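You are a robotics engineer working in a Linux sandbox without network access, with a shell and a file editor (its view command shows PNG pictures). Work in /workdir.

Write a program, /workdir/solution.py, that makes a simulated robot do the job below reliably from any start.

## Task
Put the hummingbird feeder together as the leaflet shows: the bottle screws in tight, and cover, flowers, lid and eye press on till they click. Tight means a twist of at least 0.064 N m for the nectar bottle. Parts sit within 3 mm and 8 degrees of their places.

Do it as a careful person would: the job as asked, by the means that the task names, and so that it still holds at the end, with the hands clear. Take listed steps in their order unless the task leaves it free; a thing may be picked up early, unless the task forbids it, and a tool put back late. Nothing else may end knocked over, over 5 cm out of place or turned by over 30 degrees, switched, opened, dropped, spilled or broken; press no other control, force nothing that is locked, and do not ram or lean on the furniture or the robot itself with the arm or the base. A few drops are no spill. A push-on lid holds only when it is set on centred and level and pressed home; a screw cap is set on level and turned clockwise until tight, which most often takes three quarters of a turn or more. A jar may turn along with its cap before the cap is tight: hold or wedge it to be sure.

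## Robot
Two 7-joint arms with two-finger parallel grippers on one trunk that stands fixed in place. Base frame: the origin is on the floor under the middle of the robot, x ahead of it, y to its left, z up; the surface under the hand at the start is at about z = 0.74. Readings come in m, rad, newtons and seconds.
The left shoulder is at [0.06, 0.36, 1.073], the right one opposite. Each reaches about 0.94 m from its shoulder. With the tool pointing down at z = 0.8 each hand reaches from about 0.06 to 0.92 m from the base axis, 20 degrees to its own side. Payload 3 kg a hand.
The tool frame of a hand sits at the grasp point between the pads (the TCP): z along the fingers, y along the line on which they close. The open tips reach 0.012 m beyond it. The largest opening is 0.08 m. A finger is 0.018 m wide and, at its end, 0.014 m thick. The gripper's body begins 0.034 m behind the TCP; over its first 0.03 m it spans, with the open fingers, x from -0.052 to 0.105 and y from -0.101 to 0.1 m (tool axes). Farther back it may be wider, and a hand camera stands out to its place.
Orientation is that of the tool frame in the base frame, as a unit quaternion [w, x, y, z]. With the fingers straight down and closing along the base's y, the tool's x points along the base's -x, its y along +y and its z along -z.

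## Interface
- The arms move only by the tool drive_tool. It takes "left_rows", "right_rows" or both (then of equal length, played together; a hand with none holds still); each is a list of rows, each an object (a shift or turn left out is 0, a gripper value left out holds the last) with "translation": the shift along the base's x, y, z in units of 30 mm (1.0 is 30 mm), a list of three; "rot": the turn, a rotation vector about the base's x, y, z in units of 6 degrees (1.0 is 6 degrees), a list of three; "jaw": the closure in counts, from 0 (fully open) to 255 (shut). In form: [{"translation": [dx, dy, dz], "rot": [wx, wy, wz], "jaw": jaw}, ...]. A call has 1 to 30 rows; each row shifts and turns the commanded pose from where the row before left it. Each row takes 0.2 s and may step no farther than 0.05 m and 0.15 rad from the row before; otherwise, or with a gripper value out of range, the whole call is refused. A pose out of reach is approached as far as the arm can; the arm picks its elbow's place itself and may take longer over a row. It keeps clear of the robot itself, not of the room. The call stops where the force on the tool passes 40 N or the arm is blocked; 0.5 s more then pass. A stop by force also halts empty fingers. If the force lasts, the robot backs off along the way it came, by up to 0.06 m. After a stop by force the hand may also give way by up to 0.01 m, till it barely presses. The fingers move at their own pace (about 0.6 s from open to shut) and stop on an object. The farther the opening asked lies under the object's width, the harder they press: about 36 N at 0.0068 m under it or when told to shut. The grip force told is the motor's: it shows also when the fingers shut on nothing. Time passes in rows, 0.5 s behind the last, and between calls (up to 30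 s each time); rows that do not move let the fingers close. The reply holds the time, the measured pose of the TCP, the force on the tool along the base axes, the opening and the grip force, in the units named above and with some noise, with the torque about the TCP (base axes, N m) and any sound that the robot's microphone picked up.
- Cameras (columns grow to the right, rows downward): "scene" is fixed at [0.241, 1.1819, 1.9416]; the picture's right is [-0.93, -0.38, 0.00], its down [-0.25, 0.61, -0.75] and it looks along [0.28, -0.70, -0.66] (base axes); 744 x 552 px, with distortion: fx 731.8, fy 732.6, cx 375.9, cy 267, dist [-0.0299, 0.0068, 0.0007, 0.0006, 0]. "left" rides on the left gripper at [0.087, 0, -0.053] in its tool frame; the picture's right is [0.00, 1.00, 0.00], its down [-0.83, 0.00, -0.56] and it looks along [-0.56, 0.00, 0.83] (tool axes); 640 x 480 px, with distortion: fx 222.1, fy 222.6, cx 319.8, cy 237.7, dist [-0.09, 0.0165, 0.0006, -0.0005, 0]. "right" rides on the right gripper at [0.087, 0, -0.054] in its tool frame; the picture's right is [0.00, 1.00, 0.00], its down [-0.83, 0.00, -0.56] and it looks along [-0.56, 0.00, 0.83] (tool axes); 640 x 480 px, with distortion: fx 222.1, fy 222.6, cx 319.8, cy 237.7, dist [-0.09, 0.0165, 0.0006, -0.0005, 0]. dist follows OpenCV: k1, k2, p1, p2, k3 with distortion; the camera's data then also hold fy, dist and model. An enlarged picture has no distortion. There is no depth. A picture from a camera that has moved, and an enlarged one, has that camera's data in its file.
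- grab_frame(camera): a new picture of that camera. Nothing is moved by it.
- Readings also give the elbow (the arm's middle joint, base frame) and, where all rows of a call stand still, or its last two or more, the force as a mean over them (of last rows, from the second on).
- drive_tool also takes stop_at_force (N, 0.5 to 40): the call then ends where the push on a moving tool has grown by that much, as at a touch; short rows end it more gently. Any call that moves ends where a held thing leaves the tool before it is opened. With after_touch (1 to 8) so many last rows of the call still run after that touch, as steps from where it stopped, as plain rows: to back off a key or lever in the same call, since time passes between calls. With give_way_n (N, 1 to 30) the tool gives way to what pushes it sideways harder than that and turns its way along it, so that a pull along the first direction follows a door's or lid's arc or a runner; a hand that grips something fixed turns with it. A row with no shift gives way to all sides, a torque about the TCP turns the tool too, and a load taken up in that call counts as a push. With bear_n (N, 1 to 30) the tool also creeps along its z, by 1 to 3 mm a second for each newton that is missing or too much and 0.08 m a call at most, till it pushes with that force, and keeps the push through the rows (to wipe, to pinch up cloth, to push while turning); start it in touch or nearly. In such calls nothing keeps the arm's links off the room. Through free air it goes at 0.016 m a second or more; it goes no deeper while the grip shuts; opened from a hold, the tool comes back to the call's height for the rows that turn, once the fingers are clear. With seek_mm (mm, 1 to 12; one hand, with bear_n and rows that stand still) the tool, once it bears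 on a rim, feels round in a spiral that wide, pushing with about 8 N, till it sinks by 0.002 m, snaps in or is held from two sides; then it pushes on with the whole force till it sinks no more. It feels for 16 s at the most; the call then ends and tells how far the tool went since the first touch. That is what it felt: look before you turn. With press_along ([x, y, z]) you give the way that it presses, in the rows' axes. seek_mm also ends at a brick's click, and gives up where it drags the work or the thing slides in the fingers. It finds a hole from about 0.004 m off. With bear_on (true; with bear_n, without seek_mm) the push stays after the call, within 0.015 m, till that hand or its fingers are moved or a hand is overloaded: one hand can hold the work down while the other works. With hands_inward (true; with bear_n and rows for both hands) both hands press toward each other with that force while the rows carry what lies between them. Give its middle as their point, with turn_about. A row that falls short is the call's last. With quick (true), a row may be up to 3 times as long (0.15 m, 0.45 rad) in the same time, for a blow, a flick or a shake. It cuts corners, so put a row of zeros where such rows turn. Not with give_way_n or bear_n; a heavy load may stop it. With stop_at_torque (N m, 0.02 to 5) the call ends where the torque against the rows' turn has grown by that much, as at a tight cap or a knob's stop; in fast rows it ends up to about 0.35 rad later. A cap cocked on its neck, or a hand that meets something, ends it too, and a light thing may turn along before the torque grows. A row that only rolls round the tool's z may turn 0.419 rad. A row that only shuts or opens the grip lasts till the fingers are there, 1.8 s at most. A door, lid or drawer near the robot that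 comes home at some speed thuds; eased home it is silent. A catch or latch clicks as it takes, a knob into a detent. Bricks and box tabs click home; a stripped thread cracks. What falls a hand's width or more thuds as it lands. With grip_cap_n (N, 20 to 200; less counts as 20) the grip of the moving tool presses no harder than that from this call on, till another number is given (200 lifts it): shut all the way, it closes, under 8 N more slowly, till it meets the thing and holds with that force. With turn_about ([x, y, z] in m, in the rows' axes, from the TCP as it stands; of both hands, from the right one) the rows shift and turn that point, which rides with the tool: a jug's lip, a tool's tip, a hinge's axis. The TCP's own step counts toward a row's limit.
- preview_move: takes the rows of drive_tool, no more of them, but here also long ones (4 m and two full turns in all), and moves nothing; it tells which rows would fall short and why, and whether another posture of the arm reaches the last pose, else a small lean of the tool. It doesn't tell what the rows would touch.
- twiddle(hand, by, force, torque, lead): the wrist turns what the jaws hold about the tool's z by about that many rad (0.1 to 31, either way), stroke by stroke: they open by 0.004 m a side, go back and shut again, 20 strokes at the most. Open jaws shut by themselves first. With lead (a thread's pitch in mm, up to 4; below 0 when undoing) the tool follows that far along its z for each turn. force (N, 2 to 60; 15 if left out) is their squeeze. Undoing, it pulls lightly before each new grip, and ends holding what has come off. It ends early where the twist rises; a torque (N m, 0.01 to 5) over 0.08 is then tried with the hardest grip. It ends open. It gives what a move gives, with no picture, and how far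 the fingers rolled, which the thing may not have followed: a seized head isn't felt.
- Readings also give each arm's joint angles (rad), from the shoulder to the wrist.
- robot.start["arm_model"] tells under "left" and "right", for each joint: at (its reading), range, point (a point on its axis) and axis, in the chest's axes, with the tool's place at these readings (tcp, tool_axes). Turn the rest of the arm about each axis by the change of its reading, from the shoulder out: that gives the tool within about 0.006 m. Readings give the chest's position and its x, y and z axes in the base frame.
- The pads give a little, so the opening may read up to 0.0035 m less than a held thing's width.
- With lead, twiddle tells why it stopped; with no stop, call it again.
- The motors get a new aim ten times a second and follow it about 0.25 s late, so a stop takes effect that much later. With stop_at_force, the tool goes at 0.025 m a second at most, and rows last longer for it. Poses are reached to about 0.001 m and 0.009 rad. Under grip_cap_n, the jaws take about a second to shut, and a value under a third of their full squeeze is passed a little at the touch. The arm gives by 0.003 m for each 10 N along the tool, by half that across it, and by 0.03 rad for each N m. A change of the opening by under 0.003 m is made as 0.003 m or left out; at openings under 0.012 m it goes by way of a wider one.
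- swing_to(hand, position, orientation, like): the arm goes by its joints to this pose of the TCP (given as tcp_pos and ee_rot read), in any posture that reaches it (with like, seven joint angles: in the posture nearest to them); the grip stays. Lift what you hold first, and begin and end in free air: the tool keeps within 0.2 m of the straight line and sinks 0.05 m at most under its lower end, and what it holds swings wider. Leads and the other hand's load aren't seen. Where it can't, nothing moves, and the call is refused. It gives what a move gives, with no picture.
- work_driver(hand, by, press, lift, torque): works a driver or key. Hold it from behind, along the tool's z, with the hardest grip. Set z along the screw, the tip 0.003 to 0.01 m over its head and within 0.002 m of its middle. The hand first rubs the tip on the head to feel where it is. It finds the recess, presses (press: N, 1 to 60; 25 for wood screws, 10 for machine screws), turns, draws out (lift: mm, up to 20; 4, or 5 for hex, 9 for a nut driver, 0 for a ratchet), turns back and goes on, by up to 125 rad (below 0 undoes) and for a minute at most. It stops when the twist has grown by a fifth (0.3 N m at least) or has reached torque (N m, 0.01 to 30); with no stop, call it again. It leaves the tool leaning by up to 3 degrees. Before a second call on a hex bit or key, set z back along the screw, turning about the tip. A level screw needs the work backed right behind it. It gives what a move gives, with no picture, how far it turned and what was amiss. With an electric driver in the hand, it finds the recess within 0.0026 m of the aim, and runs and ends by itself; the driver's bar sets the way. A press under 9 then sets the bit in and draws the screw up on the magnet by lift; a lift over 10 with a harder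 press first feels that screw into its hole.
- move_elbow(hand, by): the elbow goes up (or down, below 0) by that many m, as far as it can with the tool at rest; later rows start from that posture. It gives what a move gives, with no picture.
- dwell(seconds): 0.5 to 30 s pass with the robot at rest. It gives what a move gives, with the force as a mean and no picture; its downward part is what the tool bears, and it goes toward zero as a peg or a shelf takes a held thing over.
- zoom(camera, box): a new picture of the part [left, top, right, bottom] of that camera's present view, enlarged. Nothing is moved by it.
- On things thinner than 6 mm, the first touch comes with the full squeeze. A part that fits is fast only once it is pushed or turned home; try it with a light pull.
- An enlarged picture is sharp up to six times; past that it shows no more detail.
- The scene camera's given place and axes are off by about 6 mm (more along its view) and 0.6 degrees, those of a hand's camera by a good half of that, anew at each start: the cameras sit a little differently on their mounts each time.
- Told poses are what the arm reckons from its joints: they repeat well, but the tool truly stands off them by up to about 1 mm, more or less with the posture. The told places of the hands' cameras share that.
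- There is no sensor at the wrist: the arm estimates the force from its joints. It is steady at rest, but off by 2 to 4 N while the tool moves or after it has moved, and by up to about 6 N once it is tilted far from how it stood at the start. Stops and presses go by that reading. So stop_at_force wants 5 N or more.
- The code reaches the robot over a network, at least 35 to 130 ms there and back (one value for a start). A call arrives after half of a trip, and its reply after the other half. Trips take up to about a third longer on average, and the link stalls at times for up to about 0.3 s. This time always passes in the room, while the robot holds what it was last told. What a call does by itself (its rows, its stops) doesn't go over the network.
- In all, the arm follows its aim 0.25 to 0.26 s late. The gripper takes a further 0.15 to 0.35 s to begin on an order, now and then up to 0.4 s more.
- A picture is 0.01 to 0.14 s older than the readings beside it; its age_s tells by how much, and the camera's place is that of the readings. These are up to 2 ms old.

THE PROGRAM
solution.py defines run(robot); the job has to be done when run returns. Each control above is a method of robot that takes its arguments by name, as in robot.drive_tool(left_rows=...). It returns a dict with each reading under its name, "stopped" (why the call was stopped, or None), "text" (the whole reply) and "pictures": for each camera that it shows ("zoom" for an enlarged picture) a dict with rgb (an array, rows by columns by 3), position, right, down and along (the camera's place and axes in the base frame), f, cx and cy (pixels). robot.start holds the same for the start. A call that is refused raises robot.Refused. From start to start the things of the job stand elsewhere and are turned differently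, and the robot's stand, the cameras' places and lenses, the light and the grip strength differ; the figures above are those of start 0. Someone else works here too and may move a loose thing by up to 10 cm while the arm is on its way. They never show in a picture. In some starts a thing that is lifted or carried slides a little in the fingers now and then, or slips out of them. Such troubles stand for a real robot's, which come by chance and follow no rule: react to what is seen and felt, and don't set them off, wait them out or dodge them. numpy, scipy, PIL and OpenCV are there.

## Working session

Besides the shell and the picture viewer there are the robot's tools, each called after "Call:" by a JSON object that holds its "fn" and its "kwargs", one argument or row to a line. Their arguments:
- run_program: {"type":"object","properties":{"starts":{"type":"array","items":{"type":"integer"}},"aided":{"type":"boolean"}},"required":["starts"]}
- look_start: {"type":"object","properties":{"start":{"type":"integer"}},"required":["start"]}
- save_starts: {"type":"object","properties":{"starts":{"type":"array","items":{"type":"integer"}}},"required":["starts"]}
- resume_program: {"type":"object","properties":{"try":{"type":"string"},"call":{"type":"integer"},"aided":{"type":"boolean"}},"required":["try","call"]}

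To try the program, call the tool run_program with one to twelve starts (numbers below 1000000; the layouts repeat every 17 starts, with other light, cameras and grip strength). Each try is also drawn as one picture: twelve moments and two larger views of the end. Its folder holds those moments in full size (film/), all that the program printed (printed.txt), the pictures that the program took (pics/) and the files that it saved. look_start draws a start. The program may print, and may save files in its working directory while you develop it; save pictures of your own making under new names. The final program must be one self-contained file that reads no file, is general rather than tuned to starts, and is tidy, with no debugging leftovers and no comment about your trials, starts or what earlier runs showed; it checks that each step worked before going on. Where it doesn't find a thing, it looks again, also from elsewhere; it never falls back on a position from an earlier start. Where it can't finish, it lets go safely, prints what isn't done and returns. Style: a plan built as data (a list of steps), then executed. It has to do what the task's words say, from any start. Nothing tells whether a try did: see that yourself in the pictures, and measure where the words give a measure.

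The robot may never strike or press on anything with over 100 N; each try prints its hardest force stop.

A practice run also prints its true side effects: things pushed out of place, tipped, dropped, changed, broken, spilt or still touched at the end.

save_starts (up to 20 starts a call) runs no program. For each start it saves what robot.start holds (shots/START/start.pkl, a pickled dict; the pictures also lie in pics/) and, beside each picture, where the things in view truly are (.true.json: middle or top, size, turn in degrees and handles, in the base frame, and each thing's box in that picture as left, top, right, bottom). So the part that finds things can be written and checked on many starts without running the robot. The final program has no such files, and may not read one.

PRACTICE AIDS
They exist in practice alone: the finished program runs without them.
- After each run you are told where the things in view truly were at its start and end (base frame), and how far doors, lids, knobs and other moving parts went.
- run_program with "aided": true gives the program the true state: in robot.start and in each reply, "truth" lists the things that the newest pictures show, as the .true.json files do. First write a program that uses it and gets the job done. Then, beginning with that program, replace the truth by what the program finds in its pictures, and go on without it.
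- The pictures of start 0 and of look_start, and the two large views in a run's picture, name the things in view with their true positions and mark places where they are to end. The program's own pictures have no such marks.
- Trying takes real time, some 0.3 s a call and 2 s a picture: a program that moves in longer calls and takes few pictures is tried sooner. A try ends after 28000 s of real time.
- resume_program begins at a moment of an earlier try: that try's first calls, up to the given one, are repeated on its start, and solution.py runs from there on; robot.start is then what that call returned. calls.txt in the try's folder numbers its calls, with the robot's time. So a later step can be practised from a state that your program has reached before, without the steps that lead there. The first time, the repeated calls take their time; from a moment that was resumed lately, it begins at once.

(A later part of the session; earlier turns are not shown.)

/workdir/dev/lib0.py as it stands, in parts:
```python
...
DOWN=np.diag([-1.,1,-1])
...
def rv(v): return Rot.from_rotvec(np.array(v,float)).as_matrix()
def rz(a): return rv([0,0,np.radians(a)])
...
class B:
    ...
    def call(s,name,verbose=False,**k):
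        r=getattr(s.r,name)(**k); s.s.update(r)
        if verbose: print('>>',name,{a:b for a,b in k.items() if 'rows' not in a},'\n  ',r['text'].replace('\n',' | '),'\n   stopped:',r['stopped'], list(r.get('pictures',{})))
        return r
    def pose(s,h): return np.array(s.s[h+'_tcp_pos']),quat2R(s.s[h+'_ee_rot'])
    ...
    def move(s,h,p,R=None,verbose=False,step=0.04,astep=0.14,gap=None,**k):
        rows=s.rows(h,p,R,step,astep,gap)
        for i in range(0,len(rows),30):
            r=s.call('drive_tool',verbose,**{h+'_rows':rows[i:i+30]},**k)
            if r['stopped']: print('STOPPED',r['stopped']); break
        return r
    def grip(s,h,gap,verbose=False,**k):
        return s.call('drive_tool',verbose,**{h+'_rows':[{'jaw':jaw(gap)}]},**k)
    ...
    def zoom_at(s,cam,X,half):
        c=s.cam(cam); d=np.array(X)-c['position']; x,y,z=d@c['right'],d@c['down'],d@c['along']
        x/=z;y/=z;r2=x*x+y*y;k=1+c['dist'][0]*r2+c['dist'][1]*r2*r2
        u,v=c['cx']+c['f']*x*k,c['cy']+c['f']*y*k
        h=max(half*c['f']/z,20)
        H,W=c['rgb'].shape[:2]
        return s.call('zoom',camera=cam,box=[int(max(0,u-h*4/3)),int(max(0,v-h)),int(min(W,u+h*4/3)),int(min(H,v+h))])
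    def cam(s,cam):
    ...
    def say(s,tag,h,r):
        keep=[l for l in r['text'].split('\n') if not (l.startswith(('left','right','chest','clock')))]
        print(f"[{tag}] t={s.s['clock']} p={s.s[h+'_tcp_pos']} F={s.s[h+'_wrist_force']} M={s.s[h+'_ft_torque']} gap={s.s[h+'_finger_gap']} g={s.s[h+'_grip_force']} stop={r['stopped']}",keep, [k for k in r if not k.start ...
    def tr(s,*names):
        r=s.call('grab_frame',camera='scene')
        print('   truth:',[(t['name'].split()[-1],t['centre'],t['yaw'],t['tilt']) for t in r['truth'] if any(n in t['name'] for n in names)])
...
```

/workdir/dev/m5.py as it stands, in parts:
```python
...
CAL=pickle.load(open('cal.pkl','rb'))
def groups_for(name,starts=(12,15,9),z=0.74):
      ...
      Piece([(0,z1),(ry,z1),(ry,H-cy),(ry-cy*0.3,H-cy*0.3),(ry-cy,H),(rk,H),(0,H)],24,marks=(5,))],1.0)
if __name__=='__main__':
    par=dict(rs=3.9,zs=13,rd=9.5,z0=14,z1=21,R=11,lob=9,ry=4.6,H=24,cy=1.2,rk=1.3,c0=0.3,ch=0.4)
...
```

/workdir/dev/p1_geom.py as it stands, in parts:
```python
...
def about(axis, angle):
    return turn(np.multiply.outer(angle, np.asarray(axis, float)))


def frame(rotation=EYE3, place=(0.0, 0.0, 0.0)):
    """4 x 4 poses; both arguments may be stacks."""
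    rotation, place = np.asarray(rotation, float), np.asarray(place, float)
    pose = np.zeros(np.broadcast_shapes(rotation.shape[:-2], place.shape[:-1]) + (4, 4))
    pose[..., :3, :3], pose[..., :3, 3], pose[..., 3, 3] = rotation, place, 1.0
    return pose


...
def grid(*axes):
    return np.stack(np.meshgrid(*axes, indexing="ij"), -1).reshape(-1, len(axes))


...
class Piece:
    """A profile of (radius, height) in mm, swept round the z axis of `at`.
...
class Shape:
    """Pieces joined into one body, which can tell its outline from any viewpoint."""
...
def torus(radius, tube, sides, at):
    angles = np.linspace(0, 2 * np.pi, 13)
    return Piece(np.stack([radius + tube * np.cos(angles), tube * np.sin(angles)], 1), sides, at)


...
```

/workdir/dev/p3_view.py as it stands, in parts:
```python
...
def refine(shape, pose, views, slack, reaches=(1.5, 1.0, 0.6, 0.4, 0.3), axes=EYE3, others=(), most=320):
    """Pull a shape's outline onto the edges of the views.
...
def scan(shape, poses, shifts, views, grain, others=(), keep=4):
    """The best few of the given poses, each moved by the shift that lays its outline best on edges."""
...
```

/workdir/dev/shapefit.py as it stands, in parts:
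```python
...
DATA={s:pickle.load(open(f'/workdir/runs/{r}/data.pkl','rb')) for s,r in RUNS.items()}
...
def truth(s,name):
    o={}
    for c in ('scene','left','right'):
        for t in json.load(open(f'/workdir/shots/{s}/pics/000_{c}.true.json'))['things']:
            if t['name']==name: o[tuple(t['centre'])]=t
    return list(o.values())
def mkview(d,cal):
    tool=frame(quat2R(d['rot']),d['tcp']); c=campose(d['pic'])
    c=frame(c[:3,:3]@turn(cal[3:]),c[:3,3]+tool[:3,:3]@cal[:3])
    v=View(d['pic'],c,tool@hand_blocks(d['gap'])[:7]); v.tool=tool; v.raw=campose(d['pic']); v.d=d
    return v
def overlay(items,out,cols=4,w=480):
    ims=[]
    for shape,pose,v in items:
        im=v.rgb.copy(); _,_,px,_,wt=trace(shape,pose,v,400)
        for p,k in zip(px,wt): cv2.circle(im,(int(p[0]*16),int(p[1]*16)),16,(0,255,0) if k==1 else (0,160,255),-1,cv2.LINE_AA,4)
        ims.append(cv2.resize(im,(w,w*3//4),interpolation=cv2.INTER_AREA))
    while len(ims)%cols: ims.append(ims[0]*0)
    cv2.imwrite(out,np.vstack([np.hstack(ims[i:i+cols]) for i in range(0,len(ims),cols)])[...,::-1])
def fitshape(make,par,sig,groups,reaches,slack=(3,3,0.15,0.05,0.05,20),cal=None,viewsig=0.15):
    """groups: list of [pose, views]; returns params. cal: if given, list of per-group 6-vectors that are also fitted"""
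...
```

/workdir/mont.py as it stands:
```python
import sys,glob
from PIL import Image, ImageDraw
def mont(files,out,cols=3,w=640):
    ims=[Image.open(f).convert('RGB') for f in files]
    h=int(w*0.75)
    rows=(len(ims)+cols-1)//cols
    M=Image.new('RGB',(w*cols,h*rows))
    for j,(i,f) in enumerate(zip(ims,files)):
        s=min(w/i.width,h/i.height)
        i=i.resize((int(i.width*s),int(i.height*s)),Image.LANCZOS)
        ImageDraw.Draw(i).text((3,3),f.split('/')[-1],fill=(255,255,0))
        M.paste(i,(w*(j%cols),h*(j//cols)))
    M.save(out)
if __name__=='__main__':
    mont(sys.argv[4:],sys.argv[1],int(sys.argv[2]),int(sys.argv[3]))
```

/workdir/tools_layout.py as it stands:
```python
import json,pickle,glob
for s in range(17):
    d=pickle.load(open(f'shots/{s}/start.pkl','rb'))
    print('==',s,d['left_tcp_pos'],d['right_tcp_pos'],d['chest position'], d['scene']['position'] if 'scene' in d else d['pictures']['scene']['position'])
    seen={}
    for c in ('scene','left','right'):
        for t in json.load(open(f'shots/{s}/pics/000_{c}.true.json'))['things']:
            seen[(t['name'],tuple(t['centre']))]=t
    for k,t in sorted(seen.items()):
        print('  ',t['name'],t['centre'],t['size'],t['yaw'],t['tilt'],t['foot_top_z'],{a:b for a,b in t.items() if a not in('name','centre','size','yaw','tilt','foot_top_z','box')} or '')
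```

View /tmp/a.png

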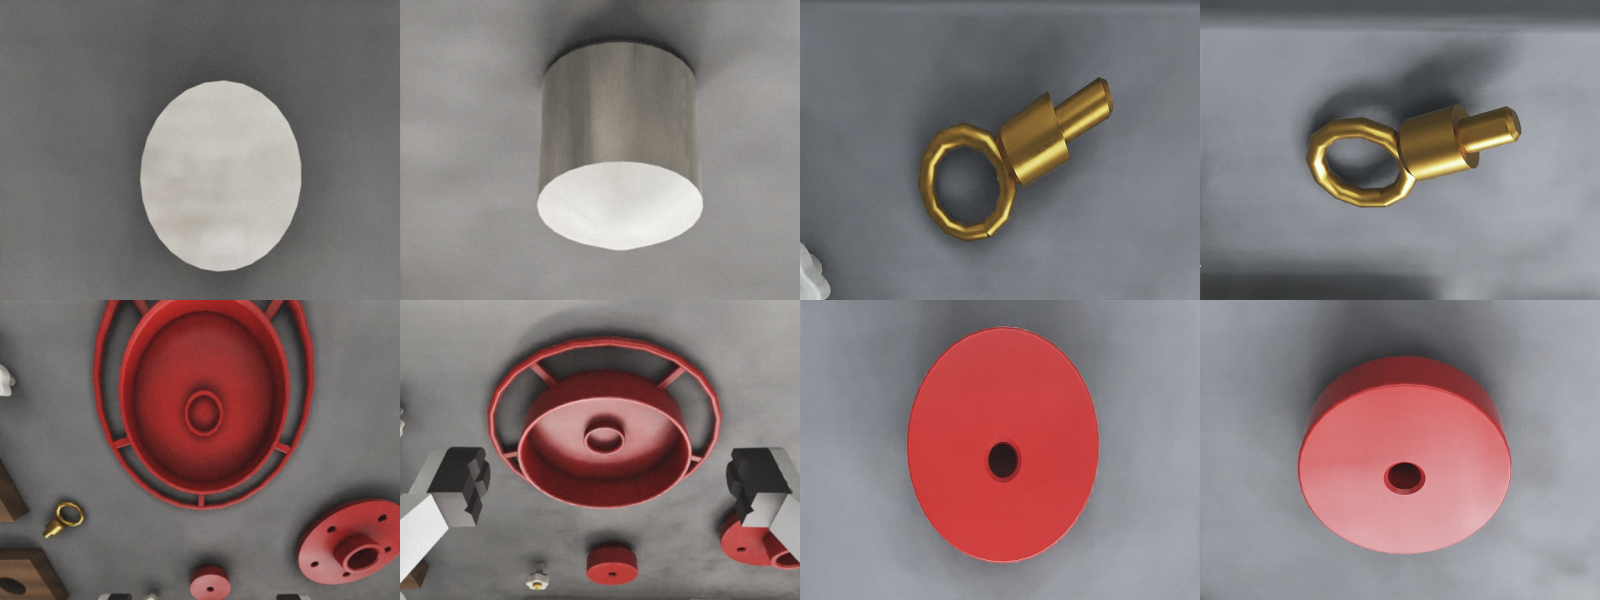

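```bash
cd /workdir/dev; sed -i "s/^if __name__=='__main__':/if 'NOMAIN' not in globals():/" m5.py; cat > m6.py <<'E'
NOMAIN=1
exec(open('m5.py').read())
for s in DATA:
    from collections import Counter
    print(s,Counter(d['tag'] for d in DATA[s]))
items=[]
def valve(p): return Shape([Piece([(0,0),(p['R'],0),(p['R'],p['h']),(0,p['H'])],32)],1.5)
par=dict(R=11.6,h=18.6,H=23)
G=groups_for('float valve',(4,12,15,9))
fitshape(valve,par,{'*':0.01},G,[2,1.5,1,1],slack=(3,3,0.6,0.05,0.05,20))
par=fitshape(valve,par,{'*':0.7},G,[0.8,0.6,0.5,0.4,0.3,0.3],slack=(3,3,0.5,0.05,0.05,20),viewsig=0.2)
items+=[(valve(par),G[-1][0],G[-1][1][k]) for k in (2,4)]
def lid(p): return Shape([Piece([(p['rh'],4),(0,4),(0,0),(p['r'],0),(p['r'],p['b']),(p['R'],p['b']),(p['R'],p['H']),(p['rh']+p['c'],p['H']),(p['rh'],p['H']-p['c']),(p['rh'],4)],64)],2)
par=dict(R=26.8,r=23,b=8,H=23,rh=4.2,c=1)
G=groups_for('bottle lid',(4,12,15,9))
fitshape(lid,par,{'*':0.01},G,[3,2,1.5,1,1],slack=(3,3,0.6,0.05,0.05,20))
par=fitshape(lid,par,{'*':0.7,'b':2},G,[1.5,1,0.8,0.6,0.5,0.4,0.3,0.3],slack=(3,3,0.5,0.05,0.05,20),viewsig=0.2)
items+=[(lid(par),G[-1][0],G[-1][1][k]) for k in (2,3)]
def eye(p):
    return Shape([Piece([(0,0),(p['rs']-p['c'],0),(p['rs'],p['c']),(p['rs'],p['zs']),(p['R'],p['zs']),(p['R'],p['zc']),(0,p['zc'])],32),
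      torus(p['rr'],p['tube'],12,frame(about([1,0,0],90*DEG),[0,0,p['zr']*MM]))],1.2)
par=dict(rs=4,c=1,zs=13,R=7.5,zc=27,rr=12.5,tube=2.5,zr=40)
G=[]
for s in (4,9):
    D=[d for d in DATA[s] if d['tag']=='hanging eye']
    if not D: continue
    t=truth(s,'hanging eye')[0]; V=[mkview(d,CAL[s]) for d in D]; S=eye(par)
    P=[]
    for yaw in np.arange(0,360,8):
        R=about(UP,yaw*DEG)@about([1,0,0],100*DEG); P.append(frame(R,np.array(t['centre'])-R@[0,0,0.0275]))
    best=scan(S,P,grid(*[np.arange(-4,5)*MM]*2,[0]),V[:3],1.5*MM)
    m=max((refine(S,p,V,(3,3,2,5,5,10)) for p in best),key=lambda m:m.support); print(s,t['yaw'],m.support,m.pose)
    G.append([m.pose,V])
par=fitshape(eye,par,{'*':0.7,'rs':0.2},G,[1,0.8,0.6,0.5,0.4,0.3,0.3],slack=(3,3,1,3,3,20),viewsig=0.2)
items+=[(eye(par),g[0],g[1][k]) for g in G for k in (0,2)]
def basin(p):
    R,Ri,H,f,ro,ri,h=[p[k] for k in 'R Ri H f ro ri h'.split()]
    P=[Piece([(0,0),(R,0),(R,H),(Ri,H),(Ri,f),(ro,f),(ro,h),(ri,h),(ri,f),(0,f)],72),torus(p['rr'],p['tube'],20,frame(place=[0,0,p['zr']*MM]))]
    for k in range(5):
        P.append(Piece([(0,R-1),(p['rs'],R-1),(p['rs'],p['rr']),(0,p['rr'])],12,frame(about(UP,k*72*DEG)@about([0,1,0],90*DEG),[0,0,p['zr']*MM])))
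    return Shape(P,4)
par=dict(R=60,Ri=57,H=28,f=4,ro=14,ri=12,h=10,rr=85,tube=2.5,zr=7,rs=2.5)
G=groups_for('feeder basin',(4,12,15,9))
for g in G:
    ms=[refine(basin(par),g[0]@frame(about(UP,a*DEG)),g[1],(3,3,1,.05,.05,10),(4,3,2,1.5,1,0.6)) for a in np.arange(0,72,6)]
    print([round(m.support,2) for m in ms]); g[0]=max(ms,key=lambda m:m.support).pose
par=fitshape(basin,par,{'*':1.0},G,[2,1.5,1.2,1,0.8,0.6,0.5,0.5],slack=(3,3,0.5,0.05,0.05,20),viewsig=0.2)
items+=[(basin(par),g[0],g[1][k]) for g in G for k in (1,3)]
overlay(items,'/tmp/a.png',w=450)
E
python3 m6.py
```

```text
4 Counter({'cover': 14, 'fing': 4, 'feeder basin': 4, 'float valve': 4, 'bottle lid': 4, 'feeder flower': 4, 'hanging eye': 4, 'bottle': 3})
12 Counter({'cover': 13, 'feeder flower': 7, 'bottle lid': 7, 'fing': 4, 'hand': 3})
15 Counter({'cover': 13, 'feeder basin': 7, 'float valve': 7, 'feeder flower': 7, 'fing': 4})
9 Counter({'cover': 13, 'float valve': 7, 'feeder flower': 7, 'nectar bottle': 7, 'bottle lid': 7, 'fing': 4})
4 [0.614, 0.415, 0.751] 0.0 0
15 [0.677, 0.405, 0.751] 37.0 0
9 [0.667, 0.04, 0.751] 99.0 0
median miss px 1.34 view shifts rms mm 0.08
{'R': 11.61, 'h': 18.59, 'H': 23.0}
  pose [614.68 414.75 740.27] tilt 0.0 yaw -2.7
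  pose [676.83 406.03 741.03] tilt 0.0 yaw 36.4
  pose [667.19  38.61 741.02] tilt 0.0 yaw 99.2
median miss px 0.23 view shifts rms mm 0.13
{'R': 11.74, 'h': 17.84, 'H': 23.0}
  pose [614.72 414.73 740.62] tilt 0.0 yaw -2.9
  pose [676.81 406.01 741.58] tilt 0.0 yaw 36.8
  pose [667.17  38.61 741.59] tilt 0.0 yaw 99.2
4 [0.558, 0.285, 0.751] 91.0 0
12 [0.692, 0.449, 0.751] -73.0 0
9 [0.666, 0.296, 0.751] -96.0 0
median miss px 0.63 view shifts rms mm 0.12
{'R': 26.78, 'r': 23.0, 'b': 8.01, 'H': 22.99, 'rh': 4.2, 'c': 1.0}
  pose [558.3  284.68 739.52] tilt 0.0 yaw 90.1
  pose [692.71 449.17 739.81] tilt 0.0 yaw -74.0
  pose [666.22 294.98 740.3 ] tilt 0.0 yaw -98.0
median miss px 0.41 view shifts rms mm 0.15
{'R': 26.77, 'r': 21.72, 'b': 7.63, 'H': 22.35, 'rh': 4.27, 'c': 0.9}
  pose [558.27 284.69 740.19] tilt 0.0 yaw 89.9
  pose [692.65 449.13 740.36] tilt 0.1 yaw -74.2
  pose [666.13 294.98 740.94] tilt 0.1 yaw -98.1
4 28.0 0.648869499743829 [[ 0.87  0.1   0.48  0.53]
 [ 0.49 -0.17 -0.85 -0.01]
 [-0.    0.98 -0.2   0.75]
 [ 0.    0.    0.    1.  ]]
median miss px 0.38 view shifts rms mm 0.09
{'rs': 4.0, 'c': 1.22, 'zs': 12.02, 'R': 7.49, 'zc': 26.98, 'rr': 11.98, 'tube': 2.39, 'zr': 40.04}
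  pose [529.58  -9.14 751.55] tilt 100.6 yaw 27.9
4 [0.699, 0.156, 0.754] -94.0 0
15 [0.634, 0.12, 0.754] 178.0 0
[np.float64(0.54), np.float64(0.56), np.float64(0.56), np.float64(0.55), np.float64(0.56), np.float64(0.57), np.float64(0.6), np.float64(0.58), np.float64(0.55), np.float64(0.55), np.float64(0.55), np.float64(0.56)]
[np.float64(0.49), np.float64(0.49), np.float64(0.49), np.float64(0.5), np.float64(0.49), np.float64(0.52), np.float64(0.53), np.float64(0.51), np.float64(0.5), np.float64(0.49), np.float64(0.49), np.float64(0.5)]
median miss px 0.61 view shifts rms mm 0.16
{'R': 59.93, 'Ri': 57.04, 'H': 27.46, 'f': 4.49, 'ro': 15.11, 'ri': 12.65, 'h': 9.55, 'rr': 84.62, 'tube': 1.95, 'zr': 5.11, 'rs': 2.69}
  pose [699.92 155.09 739.2 ] tilt 0.0 yaw -58.0
  pose [634.67 120.76 740.49] tilt 0.0 yaw -145.4
```

View /tmp/a.png

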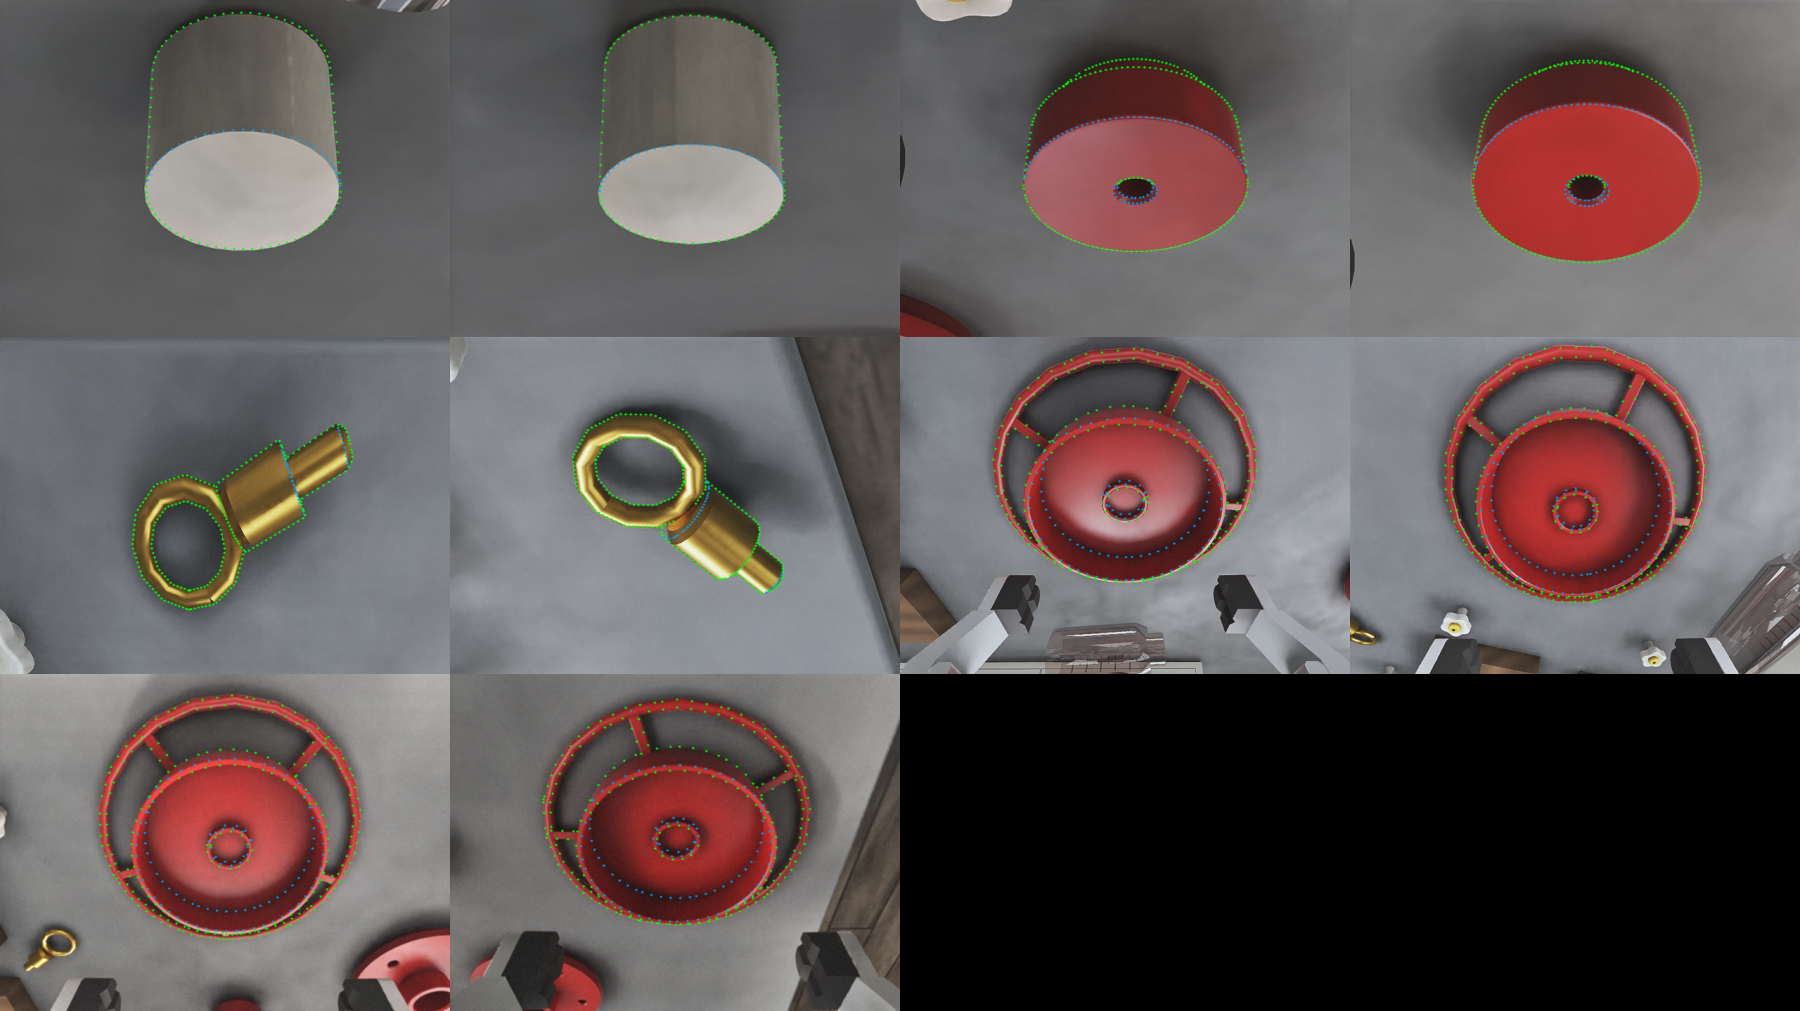

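```bash
cd /workdir; cat dev/e3.py; cat runs/005_start4/printed.txt | cut -c1-330; python3 tools_layout.py | tail -n +151
```

```text
def run(robot):
    b=B(robot); b.cam('left'); h='left'
    basin=np.array([.6991,.1566,.74]); Z=np.array([0,0,1.])
    def obs(z=0.03,half=0.06): b.zoom_at('right',basin+Z*z,half)
    b.move('right',[0.66,-0.06,0.86],rz(80)@rv([0,np.radians(-25),0])@DOWN)
    b.move('right',[0.66,-0.06,0.80])
    obs(0.01,0.08)
    v=np.array([.615,.4148,.74])
    b.move(h,v+Z*0.08,DOWN,gap=0.04); b.move(h,v+Z*0.018,DOWN)
    b.say('grip valve',h,b.grip(h,0)); b.move(h,v+Z*0.07); b.move(h,basin+Z*0.07); obs(0.06,0.03)
    b.call('zoom',camera=h,box=[250,280,390,385])
    b.move(h,basin+Z*0.035)
    b.say('valve down',h,b.move(h,basin+Z*0.012,step=0.002,stop_at_force=5)); b.say('open',h,b.grip(h,0.035)); b.move(h,basin+Z*0.09); obs(0.02,0.05); b.tr('valve','basin')
    c=np.array([.76845,.41015,.74]); R=rz(0)@DOWN
    b.move(h,c+Z*0.09,R,gap=0.06); b.move(h,c+Z*0.030,R)
    b.say('grip cover',h,b.grip(h,0)); b.move(h,c+Z*0.10); b.move(h,basin+Z*0.10); obs(0.08,0.07)
    b.call('zoom',camera=h,box=[160,200,480,440])
    b.move(h,basin+Z*0.07)
    b.say('cover down',h,b.move(h,basin+Z*0.04,step=0.002,stop_at_force=5)); obs(0.03,0.06); b.tr('cover','basin')
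    for f in (10,15,20,25,30):
        b.say(f'bear {f}',h,b.still(h,5,bear_n=f))
    obs(0.03,0.06); b.tr('cover','basin')
    b.say('open',h,b.grip(h,0.06)); b.move(h,basin+Z*0.12); obs(0.03,0.06)
    f=np.array([.6374,.0246,.74]); R=rz(7+18)@DOWN
    b.move('right',[0.66,-0.12,0.86])
    b.move(h,f+Z*0.09,R,gap=0.04); b.move(h,f+Z*0.025,R)
    b.say('grip flower',h,b.grip(h,0)); b.move(h,f+Z*0.09); b.call('zoom',camera=h,box=[266,290,374,370])
    a=np.radians(99+72); hole=basin+0.043*np.array([np.cos(a),np.sin(a),0]); R=rz(99+72-180)@DOWN
    b.move(h,hole+Z*0.09,R); b.move('right',[0.66,-0.06,0.80]); b.move(h,hole+Z*0.065,R); b.call('zoom',camera=h,box=[250,260,390,365]);obs(0.04,0.06)
    b.say('flower down',h,b.move(h,hole+Z*0.04,step=0.002,stop_at_force=5)); obs(0.04,0.06)
    for f in (8,12,16,20,25):
        b.say(f'bear {f}',h,b.still(h,5,bear_n=f))
    b.say('open',h,b.grip(h,0.032)); b.move(h,hole+Z*0.12); obs(0.03,0.06); b.tr('flower','basin')
[grip valve] t=8.3 p=[0.6153, 0.415, 0.758] F=[-1.3, 2.8, 0.6] M=[-0.25, -0.11, 0.03] gap=0.0225 g=30.1 stop=None [] []
STOPPED stopped in row 7 (left hand): the force on the tool changed by as much as was asked; the commanded pose now lies on the row's line, as far along as the tool got
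[valve down] t=14.2 p=[0.6991, 0.1567, 0.7676] F=[-0.7, 0.7, 1.3] M=[-0.11, -0.01, 0.14] gap=0.0225 g=29.9 stop=stopped in row 7 (left hand): the force on the tool changed by as much as was asked; the commanded pose now lies on the row's line, as far along as the tool got ["stopped in row 7 (left hand): the force on the tool cha
[open] t=15.4 p=[0.6989, 0.1569, 0.7677] F=[-0.5, 0.6, 2.2] M=[-0.09, -0.05, 0.12] gap=0.0354 g=0.0 stop=None [] []
   truth: [('basin', [0.699, 0.156, 0.754], -94.0, 0), ('valve', [0.699, 0.156, 0.755], 3.0, 0)]
[grip cover] t=21.5 p=[0.7683, 0.4114, 0.7698] F=[1.3, 0.8, -0.1] M=[-0.08, 0.07, 0.06] gap=0.0411 g=29.6 stop=None [] []
STOPPED stopped in row 12 (left hand): the force on the tool changed by as much as was asked; the commanded pose now lies on the row's line, as far along as the tool got
[cover down] t=28.4 p=[0.6997, 0.1567, 0.791] F=[-1.1, 4.2, -0.6] M=[-0.36, -0.01, 0.18] gap=0.0411 g=30.1 stop=stopped in row 12 (left hand): the force on the tool changed by as much as was asked; the commanded pose now lies on the row's line, as far along as the tool got ["stopped in row 12 (left hand): the force on the tool c
   truth: [('basin', [0.699, 0.157, 0.754], -94.0, 0), ('cover', [0.699, 0.157, 0.778], 99.0, 0)]
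[bear 10] t=30.2 p=[0.7002, 0.1566, 0.7908] F=[-1.5, 4.2, 7.7] M=[-0.34, 0.13, 0.19] gap=0.0411 g=29.9 stop=None [] []
[bear 15] t=31.8 p=[0.7011, 0.1565, 0.7909] F=[-4.2, 3.3, 14.0] M=[-0.19, 0.09, 0.15] gap=0.0411 g=30.0 stop=None [] []
[bear 20] t=33.4 p=[0.7013, 0.1564, 0.7907] F=[-6.6, 4.0, 19.4] M=[-0.2, 0.08, 0.16] gap=0.0411 g=29.6 stop=None [] []
[bear 25] t=34.9 p=[0.7017, 0.1558, 0.7896] F=[-8.1, 3.8, 23.5] M=[-0.13, 0.07, 0.12] gap=0.0411 g=30.5 stop=None ['heard: snap'] ['heard']
[bear 30] t=36.5 p=[0.7022, 0.156, 0.7881] F=[-7.2, 2.2, 28.8] M=[0.06, 0.14, 0.05] gap=0.0411 g=30.1 stop=None [] []
   truth: [('basin', [0.701, 0.156, 0.754], -94.0, 0), ('cover', [0.701, 0.156, 0.777], 100.0, 0)]
[open] t=38.7 p=[0.7033, 0.1562, 0.7883] F=[-1.1, 1.9, 0.2] M=[-0.19, -0.07, 0.13] gap=0.0603 g=0.0 stop=None [] []
[grip flower] t=44.6 p=[0.6376, 0.0249, 0.7655] F=[-0.3, 0.9, -0.4] M=[-0.14, -0.03, -0.01] gap=0.0225 g=30.1 stop=None [] []
STOPPED stopped in row 4 (left hand): the force on the tool changed by as much as was asked; the commanded pose now lies on the row's line, as far along as the tool got
[flower down] t=51.1 p=[0.657, 0.1633, 0.8007] F=[-2.1, 1.3, -0.2] M=[-0.27, -0.25, 0.17] gap=0.0225 g=29.9 stop=stopped in row 4 (left hand): the force on the tool changed by as much as was asked; the commanded pose now lies on the row's line, as far along as the tool got ["stopped in row 4 (left hand): the force on the tool ch
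[bear 8] t=52.8 p=[0.6576, 0.1636, 0.8006] F=[-2.6, 1.3, 8.7] M=[-0.28, -0.17, 0.14] gap=0.0225 g=30.1 stop=None [] []
[bear 12] t=54.4 p=[0.6576, 0.1636, 0.8006] F=[-3.5, 1.6, 10.9] M=[-0.25, -0.16, 0.15] gap=0.0225 g=29.9 stop=None [] []
[bear 16] t=55.9 p=[0.6587, 0.1632, 0.8004] F=[-4.2, 2.4, 15.2] M=[-0.28, -0.09, 0.15] gap=0.0225 g=29.8 stop=None [] []
[bear 20] t=57.5 p=[0.6598, 0.1629, 0.8001] F=[-1.8, 3.2, 19.6] M=[-0.26, -0.02, 0.15] gap=0.0225 g=29.5 stop=None [] []
[bear 25] t=59.1 p=[0.6619, 0.1628, 0.7986] F=[1.1, 2.4, 24.4] M=[-0.24, -0.11, 0.16] gap=0.0225 g=29.6 stop=None [] []
[open] t=61.3 p=[0.6619, 0.1629, 0.7984] F=[-1.1, 1.7, 0.8] M=[-0.28, -0.1, 0.13] gap=0.0327 g=0.0 stop=None [] []
   truth: [('basin', [0.702, 0.157, 0.754], -94.0, 0), ('flower', [0.665, 0.162, 0.782], -26.0, 36), ('flower', [0.584, -0.212, 0.752], -128.0, 0), ('flower', [0.824, 0.042, 0.752], -161.0, 0), ('flower', [0.57, -0.097, 0.752], 90.0, 0), ('flower', [0.825, -0.235, 0.752], -44.0, 0)]
   nectar bottle [0.84, -0.324, 0.766] [0.052, 0.052, 0.116] -149.0 90 [0.74, 0.792] 
   parts board [0.67, -0.24, 0.751] [0.17, 0.11, 0.022] -95.0 0 [0.74, 0.762] 
   parts board [0.82, -0.225, 0.751] [0.09, 0.09, 0.022] -90.0 0 [0.74, 0.762] 
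== 11 [0.6177, 0.1839, 0.9906] [0.5625, -0.3028, 0.9834] [0.0001, -0.0001, 1.0728] [ 0.527  -0.2555  1.7778]
   bottle lid [0.586, 0.198, 0.751] [0.054, 0.054, 0.023] -125.0 0 [0.74, 0.763] 
   feeder basin [0.772, 0.008, 0.754] [0.175, 0.175, 0.028] 24.0 0 [0.74, 0.768] 
   feeder cover [0.79, 0.222, 0.757] [0.12, 0.12, 0.034] 13.0 0 [0.74, 0.774] 
   feeder flower [0.55, -0.246, 0.752] [0.024, 0.024, 0.024] 153.0 0 [0.74, 0.764] 
   feeder flower [0.571, 0.047, 0.752] [0.024, 0.024, 0.024] -51.0 0 [0.74, 0.764] 
   feeder flower [0.669, -0.422, 0.752] [0.024, 0.024, 0.024] 52.0 0 [0.74, 0.764] 
   feeder flower [0.762, -0.282, 0.752] [0.024, 0.024, 0.024] -152.0 180 [0.74, 0.764] 
   feeder flower [0.877, -0.331, 0.752] [0.024, 0.024, 0.024] -94.0 0 [0.74, 0.764] 
   float valve [0.575, -0.156, 0.751] [0.023, 0.023, 0.023] 57.0 0 [0.74, 0.763] 
   hanging eye [0.812, -0.362, 0.747] [0.03, 0.015, 0.055] 106.0 100 [0.734, 0.76] 
   nectar bottle [0.911, -0.215, 0.766] [0.052, 0.052, 0.116] -96.0 90 [0.74, 0.792] 
   parts board [0.677, -0.244, 0.751] [0.17, 0.11, 0.022] -101.0 0 [0.74, 0.762] 
   parts board [0.82, -0.225, 0.751] [0.09, 0.09, 0.022] -90.0 0 [0.74, 0.762] 
== 12 [0.4634, 0.2992, 0.999] [0.5186, -0.1982, 1.0521] [0.0001, -0.0001, 1.0731] [0.4043 0.6455 1.5359]
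   bottle lid [0.692, 0.449, 0.751] [0.054, 0.054, 0.023] -73.0 0 [0.74, 0.763] 
   feeder basin [0.838, 0.201, 0.754] [0.175, 0.175, 0.028] 58.0 0 [0.74, 0.768] 
   feeder cover [0.632, 0.239, 0.757] [0.12, 0.12, 0.034] 173.0 0 [0.74, 0.774] 
   feeder flower [0.605, -0.041, 0.752] [0.024, 0.024, 0.024] 27.0 0 [0.74, 0.764] 
   feeder flower [0.614, 0.046, 0.752] [0.024, 0.024, 0.024] -163.0 0 [0.74, 0.764] 
   feeder flower [0.651, -0.18, 0.752] [0.024, 0.024, 0.024] 146.0 0 [0.74, 0.764] 
   feeder flower [0.685, 0.096, 0.752] [0.024, 0.024, 0.024] -146.0 0 [0.74, 0.764] 
   feeder flower [0.714, -0.194, 0.752] [0.024, 0.024, 0.024] -167.0 180 [0.74, 0.764] 
   float valve [0.828, 0.405, 0.751] [0.023, 0.023, 0.023] 21.0 0 [0.74, 0.763] 
   hanging eye [0.802, 0.057, 0.747] [0.03, 0.015, 0.055] -163.0 100 [0.734, 0.76] 
   nectar bottle [0.908, -0.184, 0.766] [0.052, 0.052, 0.116] -13.0 90 [0.74, 0.792] 
   parts board [0.72, -0.055, 0.751] [0.17, 0.11, 0.022] -90.0 0 [0.74, 0.762] 
== 13 [0.5111, 0.3269, 1.0371] [0.5191, -0.1258, 1.0035] [-0.0, -0.0, 1.073] [0.4666 0.8777 1.3324]
   bottle lid [0.739, 0.486, 0.751] [0.054, 0.054, 0.023] 88.0 0 [0.74, 0.763] 
   feeder basin [0.738, 0.154, 0.754] [0.175, 0.175, 0.028] -92.0 0 [0.74, 0.768] 
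   feeder cover [0.72, 0.339, 0.757] [0.12, 0.12, 0.034] -172.0 0 [0.74, 0.774] 
   feeder flower [0.568, -0.024, 0.752] [0.024, 0.024, 0.024] -145.0 0 [0.74, 0.764] 
   feeder flower [0.58, 0.095, 0.752] [0.024, 0.024, 0.024] 117.0 0 [0.74, 0.764] 
   feeder flower [0.625, 0.028, 0.752] [0.024, 0.024, 0.024] 2.0 0 [0.74, 0.764] 
   feeder flower [0.774, 0.02, 0.752] [0.024, 0.024, 0.024] -27.0 0 [0.74, 0.764] 
   feeder flower [0.821, -0.168, 0.752] [0.024, 0.024, 0.024] -165.0 0 [0.74, 0.764] 
   float valve [0.599, 0.175, 0.751] [0.023, 0.023, 0.023] 174.0 0 [0.74, 0.763] 
   hanging eye [0.724, 0.012, 0.747] [0.03, 0.015, 0.055] -57.0 100 [0.734, 0.76] 
   nectar bottle [0.885, 0.103, 0.766] [0.052, 0.052, 0.116] -105.0 90 [0.74, 0.792] 
   parts board [0.67, -0.105, 0.751] [0.17, 0.11, 0.022] -90.0 0 [0.74, 0.762] 
   parts board [0.82, -0.075, 0.751] [0.09, 0.09, 0.022] -90.0 0 [0.74, 0.762] 
== 14 [0.5688, 0.1365, 1.0] [0.5488, -0.2712, 1.0136] [0.0001, 0.0002, 1.0729] [0.4283 0.3263 2.128 ]
   bottle lid [0.653, 0.288, 0.751] [0.054, 0.054, 0.023] 57.0 0 [0.74, 0.763] 
   feeder basin [0.687, -0.024, 0.754] [0.175, 0.175, 0.028] 8.0 0 [0.74, 0.768] 
   feeder cover [0.788, 0.311, 0.757] [0.12, 0.12, 0.034] 114.0 0 [0.74, 0.774] 
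   feeder flower [0.55, -0.128, 0.752] [0.024, 0.024, 0.024] -119.0 0 [0.74, 0.764] 
   feeder flower [0.565, -0.408, 0.752] [0.024, 0.024, 0.024] -100.0 0 [0.74, 0.764] 
   feeder flower [0.587, -0.205, 0.752] [0.024, 0.024, 0.024] 32.0 0 [0.74, 0.764] 
   feeder flower [0.593, 0.112, 0.752] [0.024, 0.024, 0.024] -8.0 0 [0.74, 0.764] 
   feeder flower [0.707, -0.393, 0.752] [0.024, 0.024, 0.024] 14.0 0 [0.74, 0.764] 
   float valve [0.771, 0.19, 0.751] [0.023, 0.023, 0.023] 117.0 0 [0.74, 0.763] 
   hanging eye [0.773, -0.35, 0.747] [0.03, 0.015, 0.055] 150.0 100 [0.735, 0.759] 
   nectar bottle [0.86, -0.034, 0.766] [0.052, 0.052, 0.116] -1.0 90 [0.74, 0.792] 
   parts board [0.67, -0.255, 0.751] [0.17, 0.11, 0.022] -90.0 0 [0.74, 0.762] 
   parts board [0.82, -0.225, 0.751] [0.09, 0.09, 0.022] -90.0 0 [0.74, 0.762] 
== 15 [0.5628, 0.2374, 1.0343] [0.5204, -0.2745, 0.9783] [-0.0, -0.0001, 1.073] [0.6181 0.8096 1.4094]
   bottle lid [0.826, 0.13, 0.751] [0.054, 0.054, 0.023] -39.0 0 [0.74, 0.763] 
   feeder basin [0.634, 0.12, 0.754] [0.175, 0.175, 0.028] 178.0 0 [0.74, 0.768] 
   feeder cover [0.766, 0.294, 0.757] [0.12, 0.12, 0.034] 88.0 0 [0.74, 0.774] 
   feeder flower [0.562, -0.176, 0.752] [0.024, 0.024, 0.024] 152.0 0 [0.74, 0.764] 
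   feeder flower [0.576, -0.271, 0.752] [0.024, 0.024, 0.024] 172.0 0 [0.74, 0.764] 
   feeder flower [0.611, -0.029, 0.752] [0.024, 0.024, 0.024] 47.0 0 [0.74, 0.764] 
   feeder flower [0.689, -0.281, 0.752] [0.024, 0.024, 0.024] -99.0 0 [0.74, 0.764] 
   feeder flower [0.856, 0.049, 0.752] [0.024, 0.024, 0.024] -164.0 0 [0.74, 0.764] 
   float valve [0.677, 0.405, 0.751] [0.023, 0.023, 0.023] 37.0 0 [0.74, 0.763] 
   hanging eye [0.733, -0.034, 0.747] [0.03, 0.015, 0.055] -144.0 100 [0.735, 0.759] 
   nectar bottle [0.825, -0.257, 0.766] [0.052, 0.052, 0.116] -18.0 90 [0.74, 0.792] 
   parts board [0.67, -0.155, 0.751] [0.17, 0.11, 0.022] -90.0 0 [0.74, 0.762] 
   parts board [0.82, -0.125, 0.751] [0.09, 0.09, 0.022] -90.0 0 [0.74, 0.762] 
== 16 [0.4633, 0.2298, 1.0021] [0.5138, -0.1843, 1.0433] [0.0002, 0.0001, 1.0731] [0.5608 0.7309 1.5181]
   bottle lid [0.643, 0.316, 0.751] [0.054, 0.054, 0.023] 63.0 0 [0.74, 0.763] 
   feeder basin [0.666, 0.067, 0.754] [0.175, 0.175, 0.028] -4.0 0 [0.74, 0.768] 
   feeder cover [0.781, 0.273, 0.757] [0.12, 0.12, 0.034] 122.0 0 [0.74, 0.774] 
   feeder flower [0.546, -0.182, 0.75] [0.024, 0.024, 0.024] -40.0 54 [0.729, 0.77] 
   feeder flower [0.555, -0.123, 0.752] [0.024, 0.024, 0.024] -82.0 0 [0.74, 0.764] 
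   feeder flower [0.567, -0.059, 0.752] [0.024, 0.024, 0.024] -36.0 0 [0.74, 0.764] 
   feeder flower [0.741, -0.285, 0.752] [0.024, 0.024, 0.024] 170.0 0 [0.74, 0.764] 
   feeder flower [0.745, -0.158, 0.752] [0.024, 0.024, 0.024] -168.0 0 [0.74, 0.764] 
   float valve [0.834, -0.001, 0.751] [0.023, 0.023, 0.023] 158.0 0 [0.74, 0.763] 
   hanging eye [0.8, -0.209, 0.747] [0.03, 0.015, 0.055] 96.0 100 [0.734, 0.76] 
   nectar bottle [0.841, 0.085, 0.766] [0.052, 0.052, 0.116] 160.0 90 [0.74, 0.792] 
   parts board [0.67, -0.155, 0.751] [0.17, 0.11, 0.022] -90.0 0 [0.74, 0.762] 
   parts board [0.82, -0.125, 0.751] [0.09, 0.09, 0.022] -90.0 0 [0.74, 0.762] 
```

```bash
cd /workdir; python3 -c "
import json
d=json.load(open('shots/2/pics/000_scene.true.json'))
print({k:v for k,v in d.items() if k!='things'})
for t in d['things']:
    if t['name'] in('nectar bottle','hanging eye','feeder basin'): print(t)
"; python3 mont.py /tmp/a.png 2 700 shots/2/pics/000_scene.png shots/2/pics/000_right.png
```

```text
{'time_s': 0.0}
{'name': 'feeder basin', 'centre': [0.74, -0.01, 0.754], 'size': [0.175, 0.175, 0.028], 'yaw': -90.0, 'tilt': 0, 'foot_top_z': [0.74, 0.768], 'box': [273, 254, 367, 314]}
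{'name': 'nectar bottle', 'centre': [0.553, -0.164, 0.766], 'size': [0.052, 0.052, 0.116], 'yaw': -101.0, 'tilt': 90, 'foot_top_z': [0.74, 0.792], 'box': [416, 237, 467, 283]}
{'name': 'hanging eye', 'centre': [0.583, -0.019, 0.747], 'size': [0.03, 0.015, 0.055], 'yaw': 47.0, 'tilt': 100, 'foot_top_z': [0.734, 0.76], 'box': [388, 296, 406, 312]}
```

View /tmp/a.png

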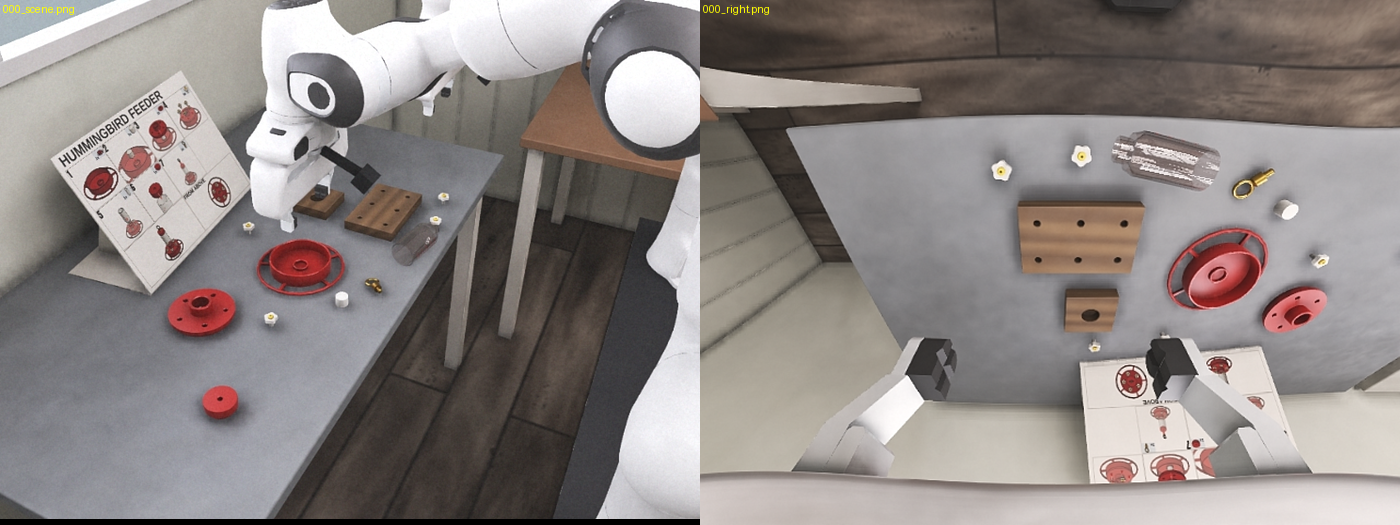

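```bash
cd /workdir; cat > dev/e5.py <<'E'
def run(robot):
    b=B(robot); b.cam('left'); h='left'; Z=np.array([0,0,1.]); data=[]
    def keep(tag,h,r,X=None):
        data.append(dict(tag=tag,hand=h,pic=r['pictures']['zoom'],tcp=b.s[h+'_tcp_pos'],rot=b.s[h+'_ee_rot'],gap=b.s[h+'_finger_gap'],X=X))
    def snap(tag,h,X,half):
        b.call('dwell',seconds=0.5); keep(tag,h,b.zoom_at(h,X,half),X)
    basin=np.array([.740,-.010,.74])
    b.move('left',[0.55,0.45,1.0],DOWN)
    h='right'
    b.move(h,[0.55,-0.5,0.9],DOWN)
    for g in (0.0,0.03,0.08):
        b.grip(h,g); b.call('dwell',seconds=0.5)
        keep('fing',h,b.call('zoom',camera=h,box=[180,240,460,450]))
        if g<0.01: keep('fing',h,b.call('zoom',camera=h,box=[240,290,400,410]))
    c=np.array([0.553,-0.164,0.766])
    for yaw,off,hh in [(0,0.06,0.11),(0,0,0.09),(40,-0.05,0.07),(90,-0.05,0.07),(0,-0.1,0.06),(-70,-0.08,0.06),(-100,-0.03,0.08),(130,0.0,0.09),(180,0.0,0.09)]:
        R=rz(yaw)@DOWN; b.move(h,c-R@np.array([off,0,hh]),R); snap('nectar bottle',h,c,0.065)
    b.move(h,[0.6,-0.1,0.9],rz(90)@DOWN)
    for yaw,off,hh,t in [(30,0.02,0.14,0),(90,-0.05,0.1,0),(130,0,0.12,0),(-30,-0.03,0.1,0),(30,0,0.17,25),(60,-0.03,0.2,40)]:
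        R=rz(yaw)@rv([0,np.radians(-t),0])@DOWN; b.move(h,basin+Z*0.014-R@np.array([off,0,hh]),R); snap('feeder basin',h,basin+Z*0.014,0.085)
    b.move(h,[0.55,-0.35,0.95],DOWN); h='left'
    v=np.array([.618,.049,.74])
    b.move(h,v+Z*0.08,DOWN,gap=0.04); b.move(h,v+Z*0.018,DOWN)
    b.say('grip valve',h,b.grip(h,0)); b.move(h,v+Z*0.07); b.move(h,basin+Z*0.07); b.move(h,basin+Z*0.035)
    b.say('valve down',h,b.move(h,basin+Z*0.012,step=0.002,stop_at_force=5)); b.say('open',h,b.grip(h,0.035)); b.move(h,basin+Z*0.09); b.tr('valve','basin')
    c=np.array([.83,.191,.74])
    b.move(h,c+Z*0.09,DOWN,gap=0.06); b.move(h,c+Z*0.030)
    b.say('grip cover',h,b.grip(h,0)); b.move(h,c+Z*0.10); b.move(h,basin+Z*0.10); b.move(h,basin+Z*0.07)
    b.say('cover down',h,b.move(h,basin+Z*0.04,step=0.002,stop_at_force=5)); b.tr('cover','basin')
    p,_=b.pose(h)
    for k in range(1,14):
        r=b.call('drive_tool',left_rows=[{'translation':[0,0,-0.001/0.03]}]); b.say(f'push {k}',h,r)
        if r.get('heard') or r['stopped']: break
    b.say('open',h,b.grip(h,0.06)); b.move(h,basin+Z*0.12); b.tr('cover','basin')
    pickle.dump(data,open('data.pkl','wb'))
E
cat dev/lib0.py dev/e5.py > solution.py
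```

```text
(no output)
```

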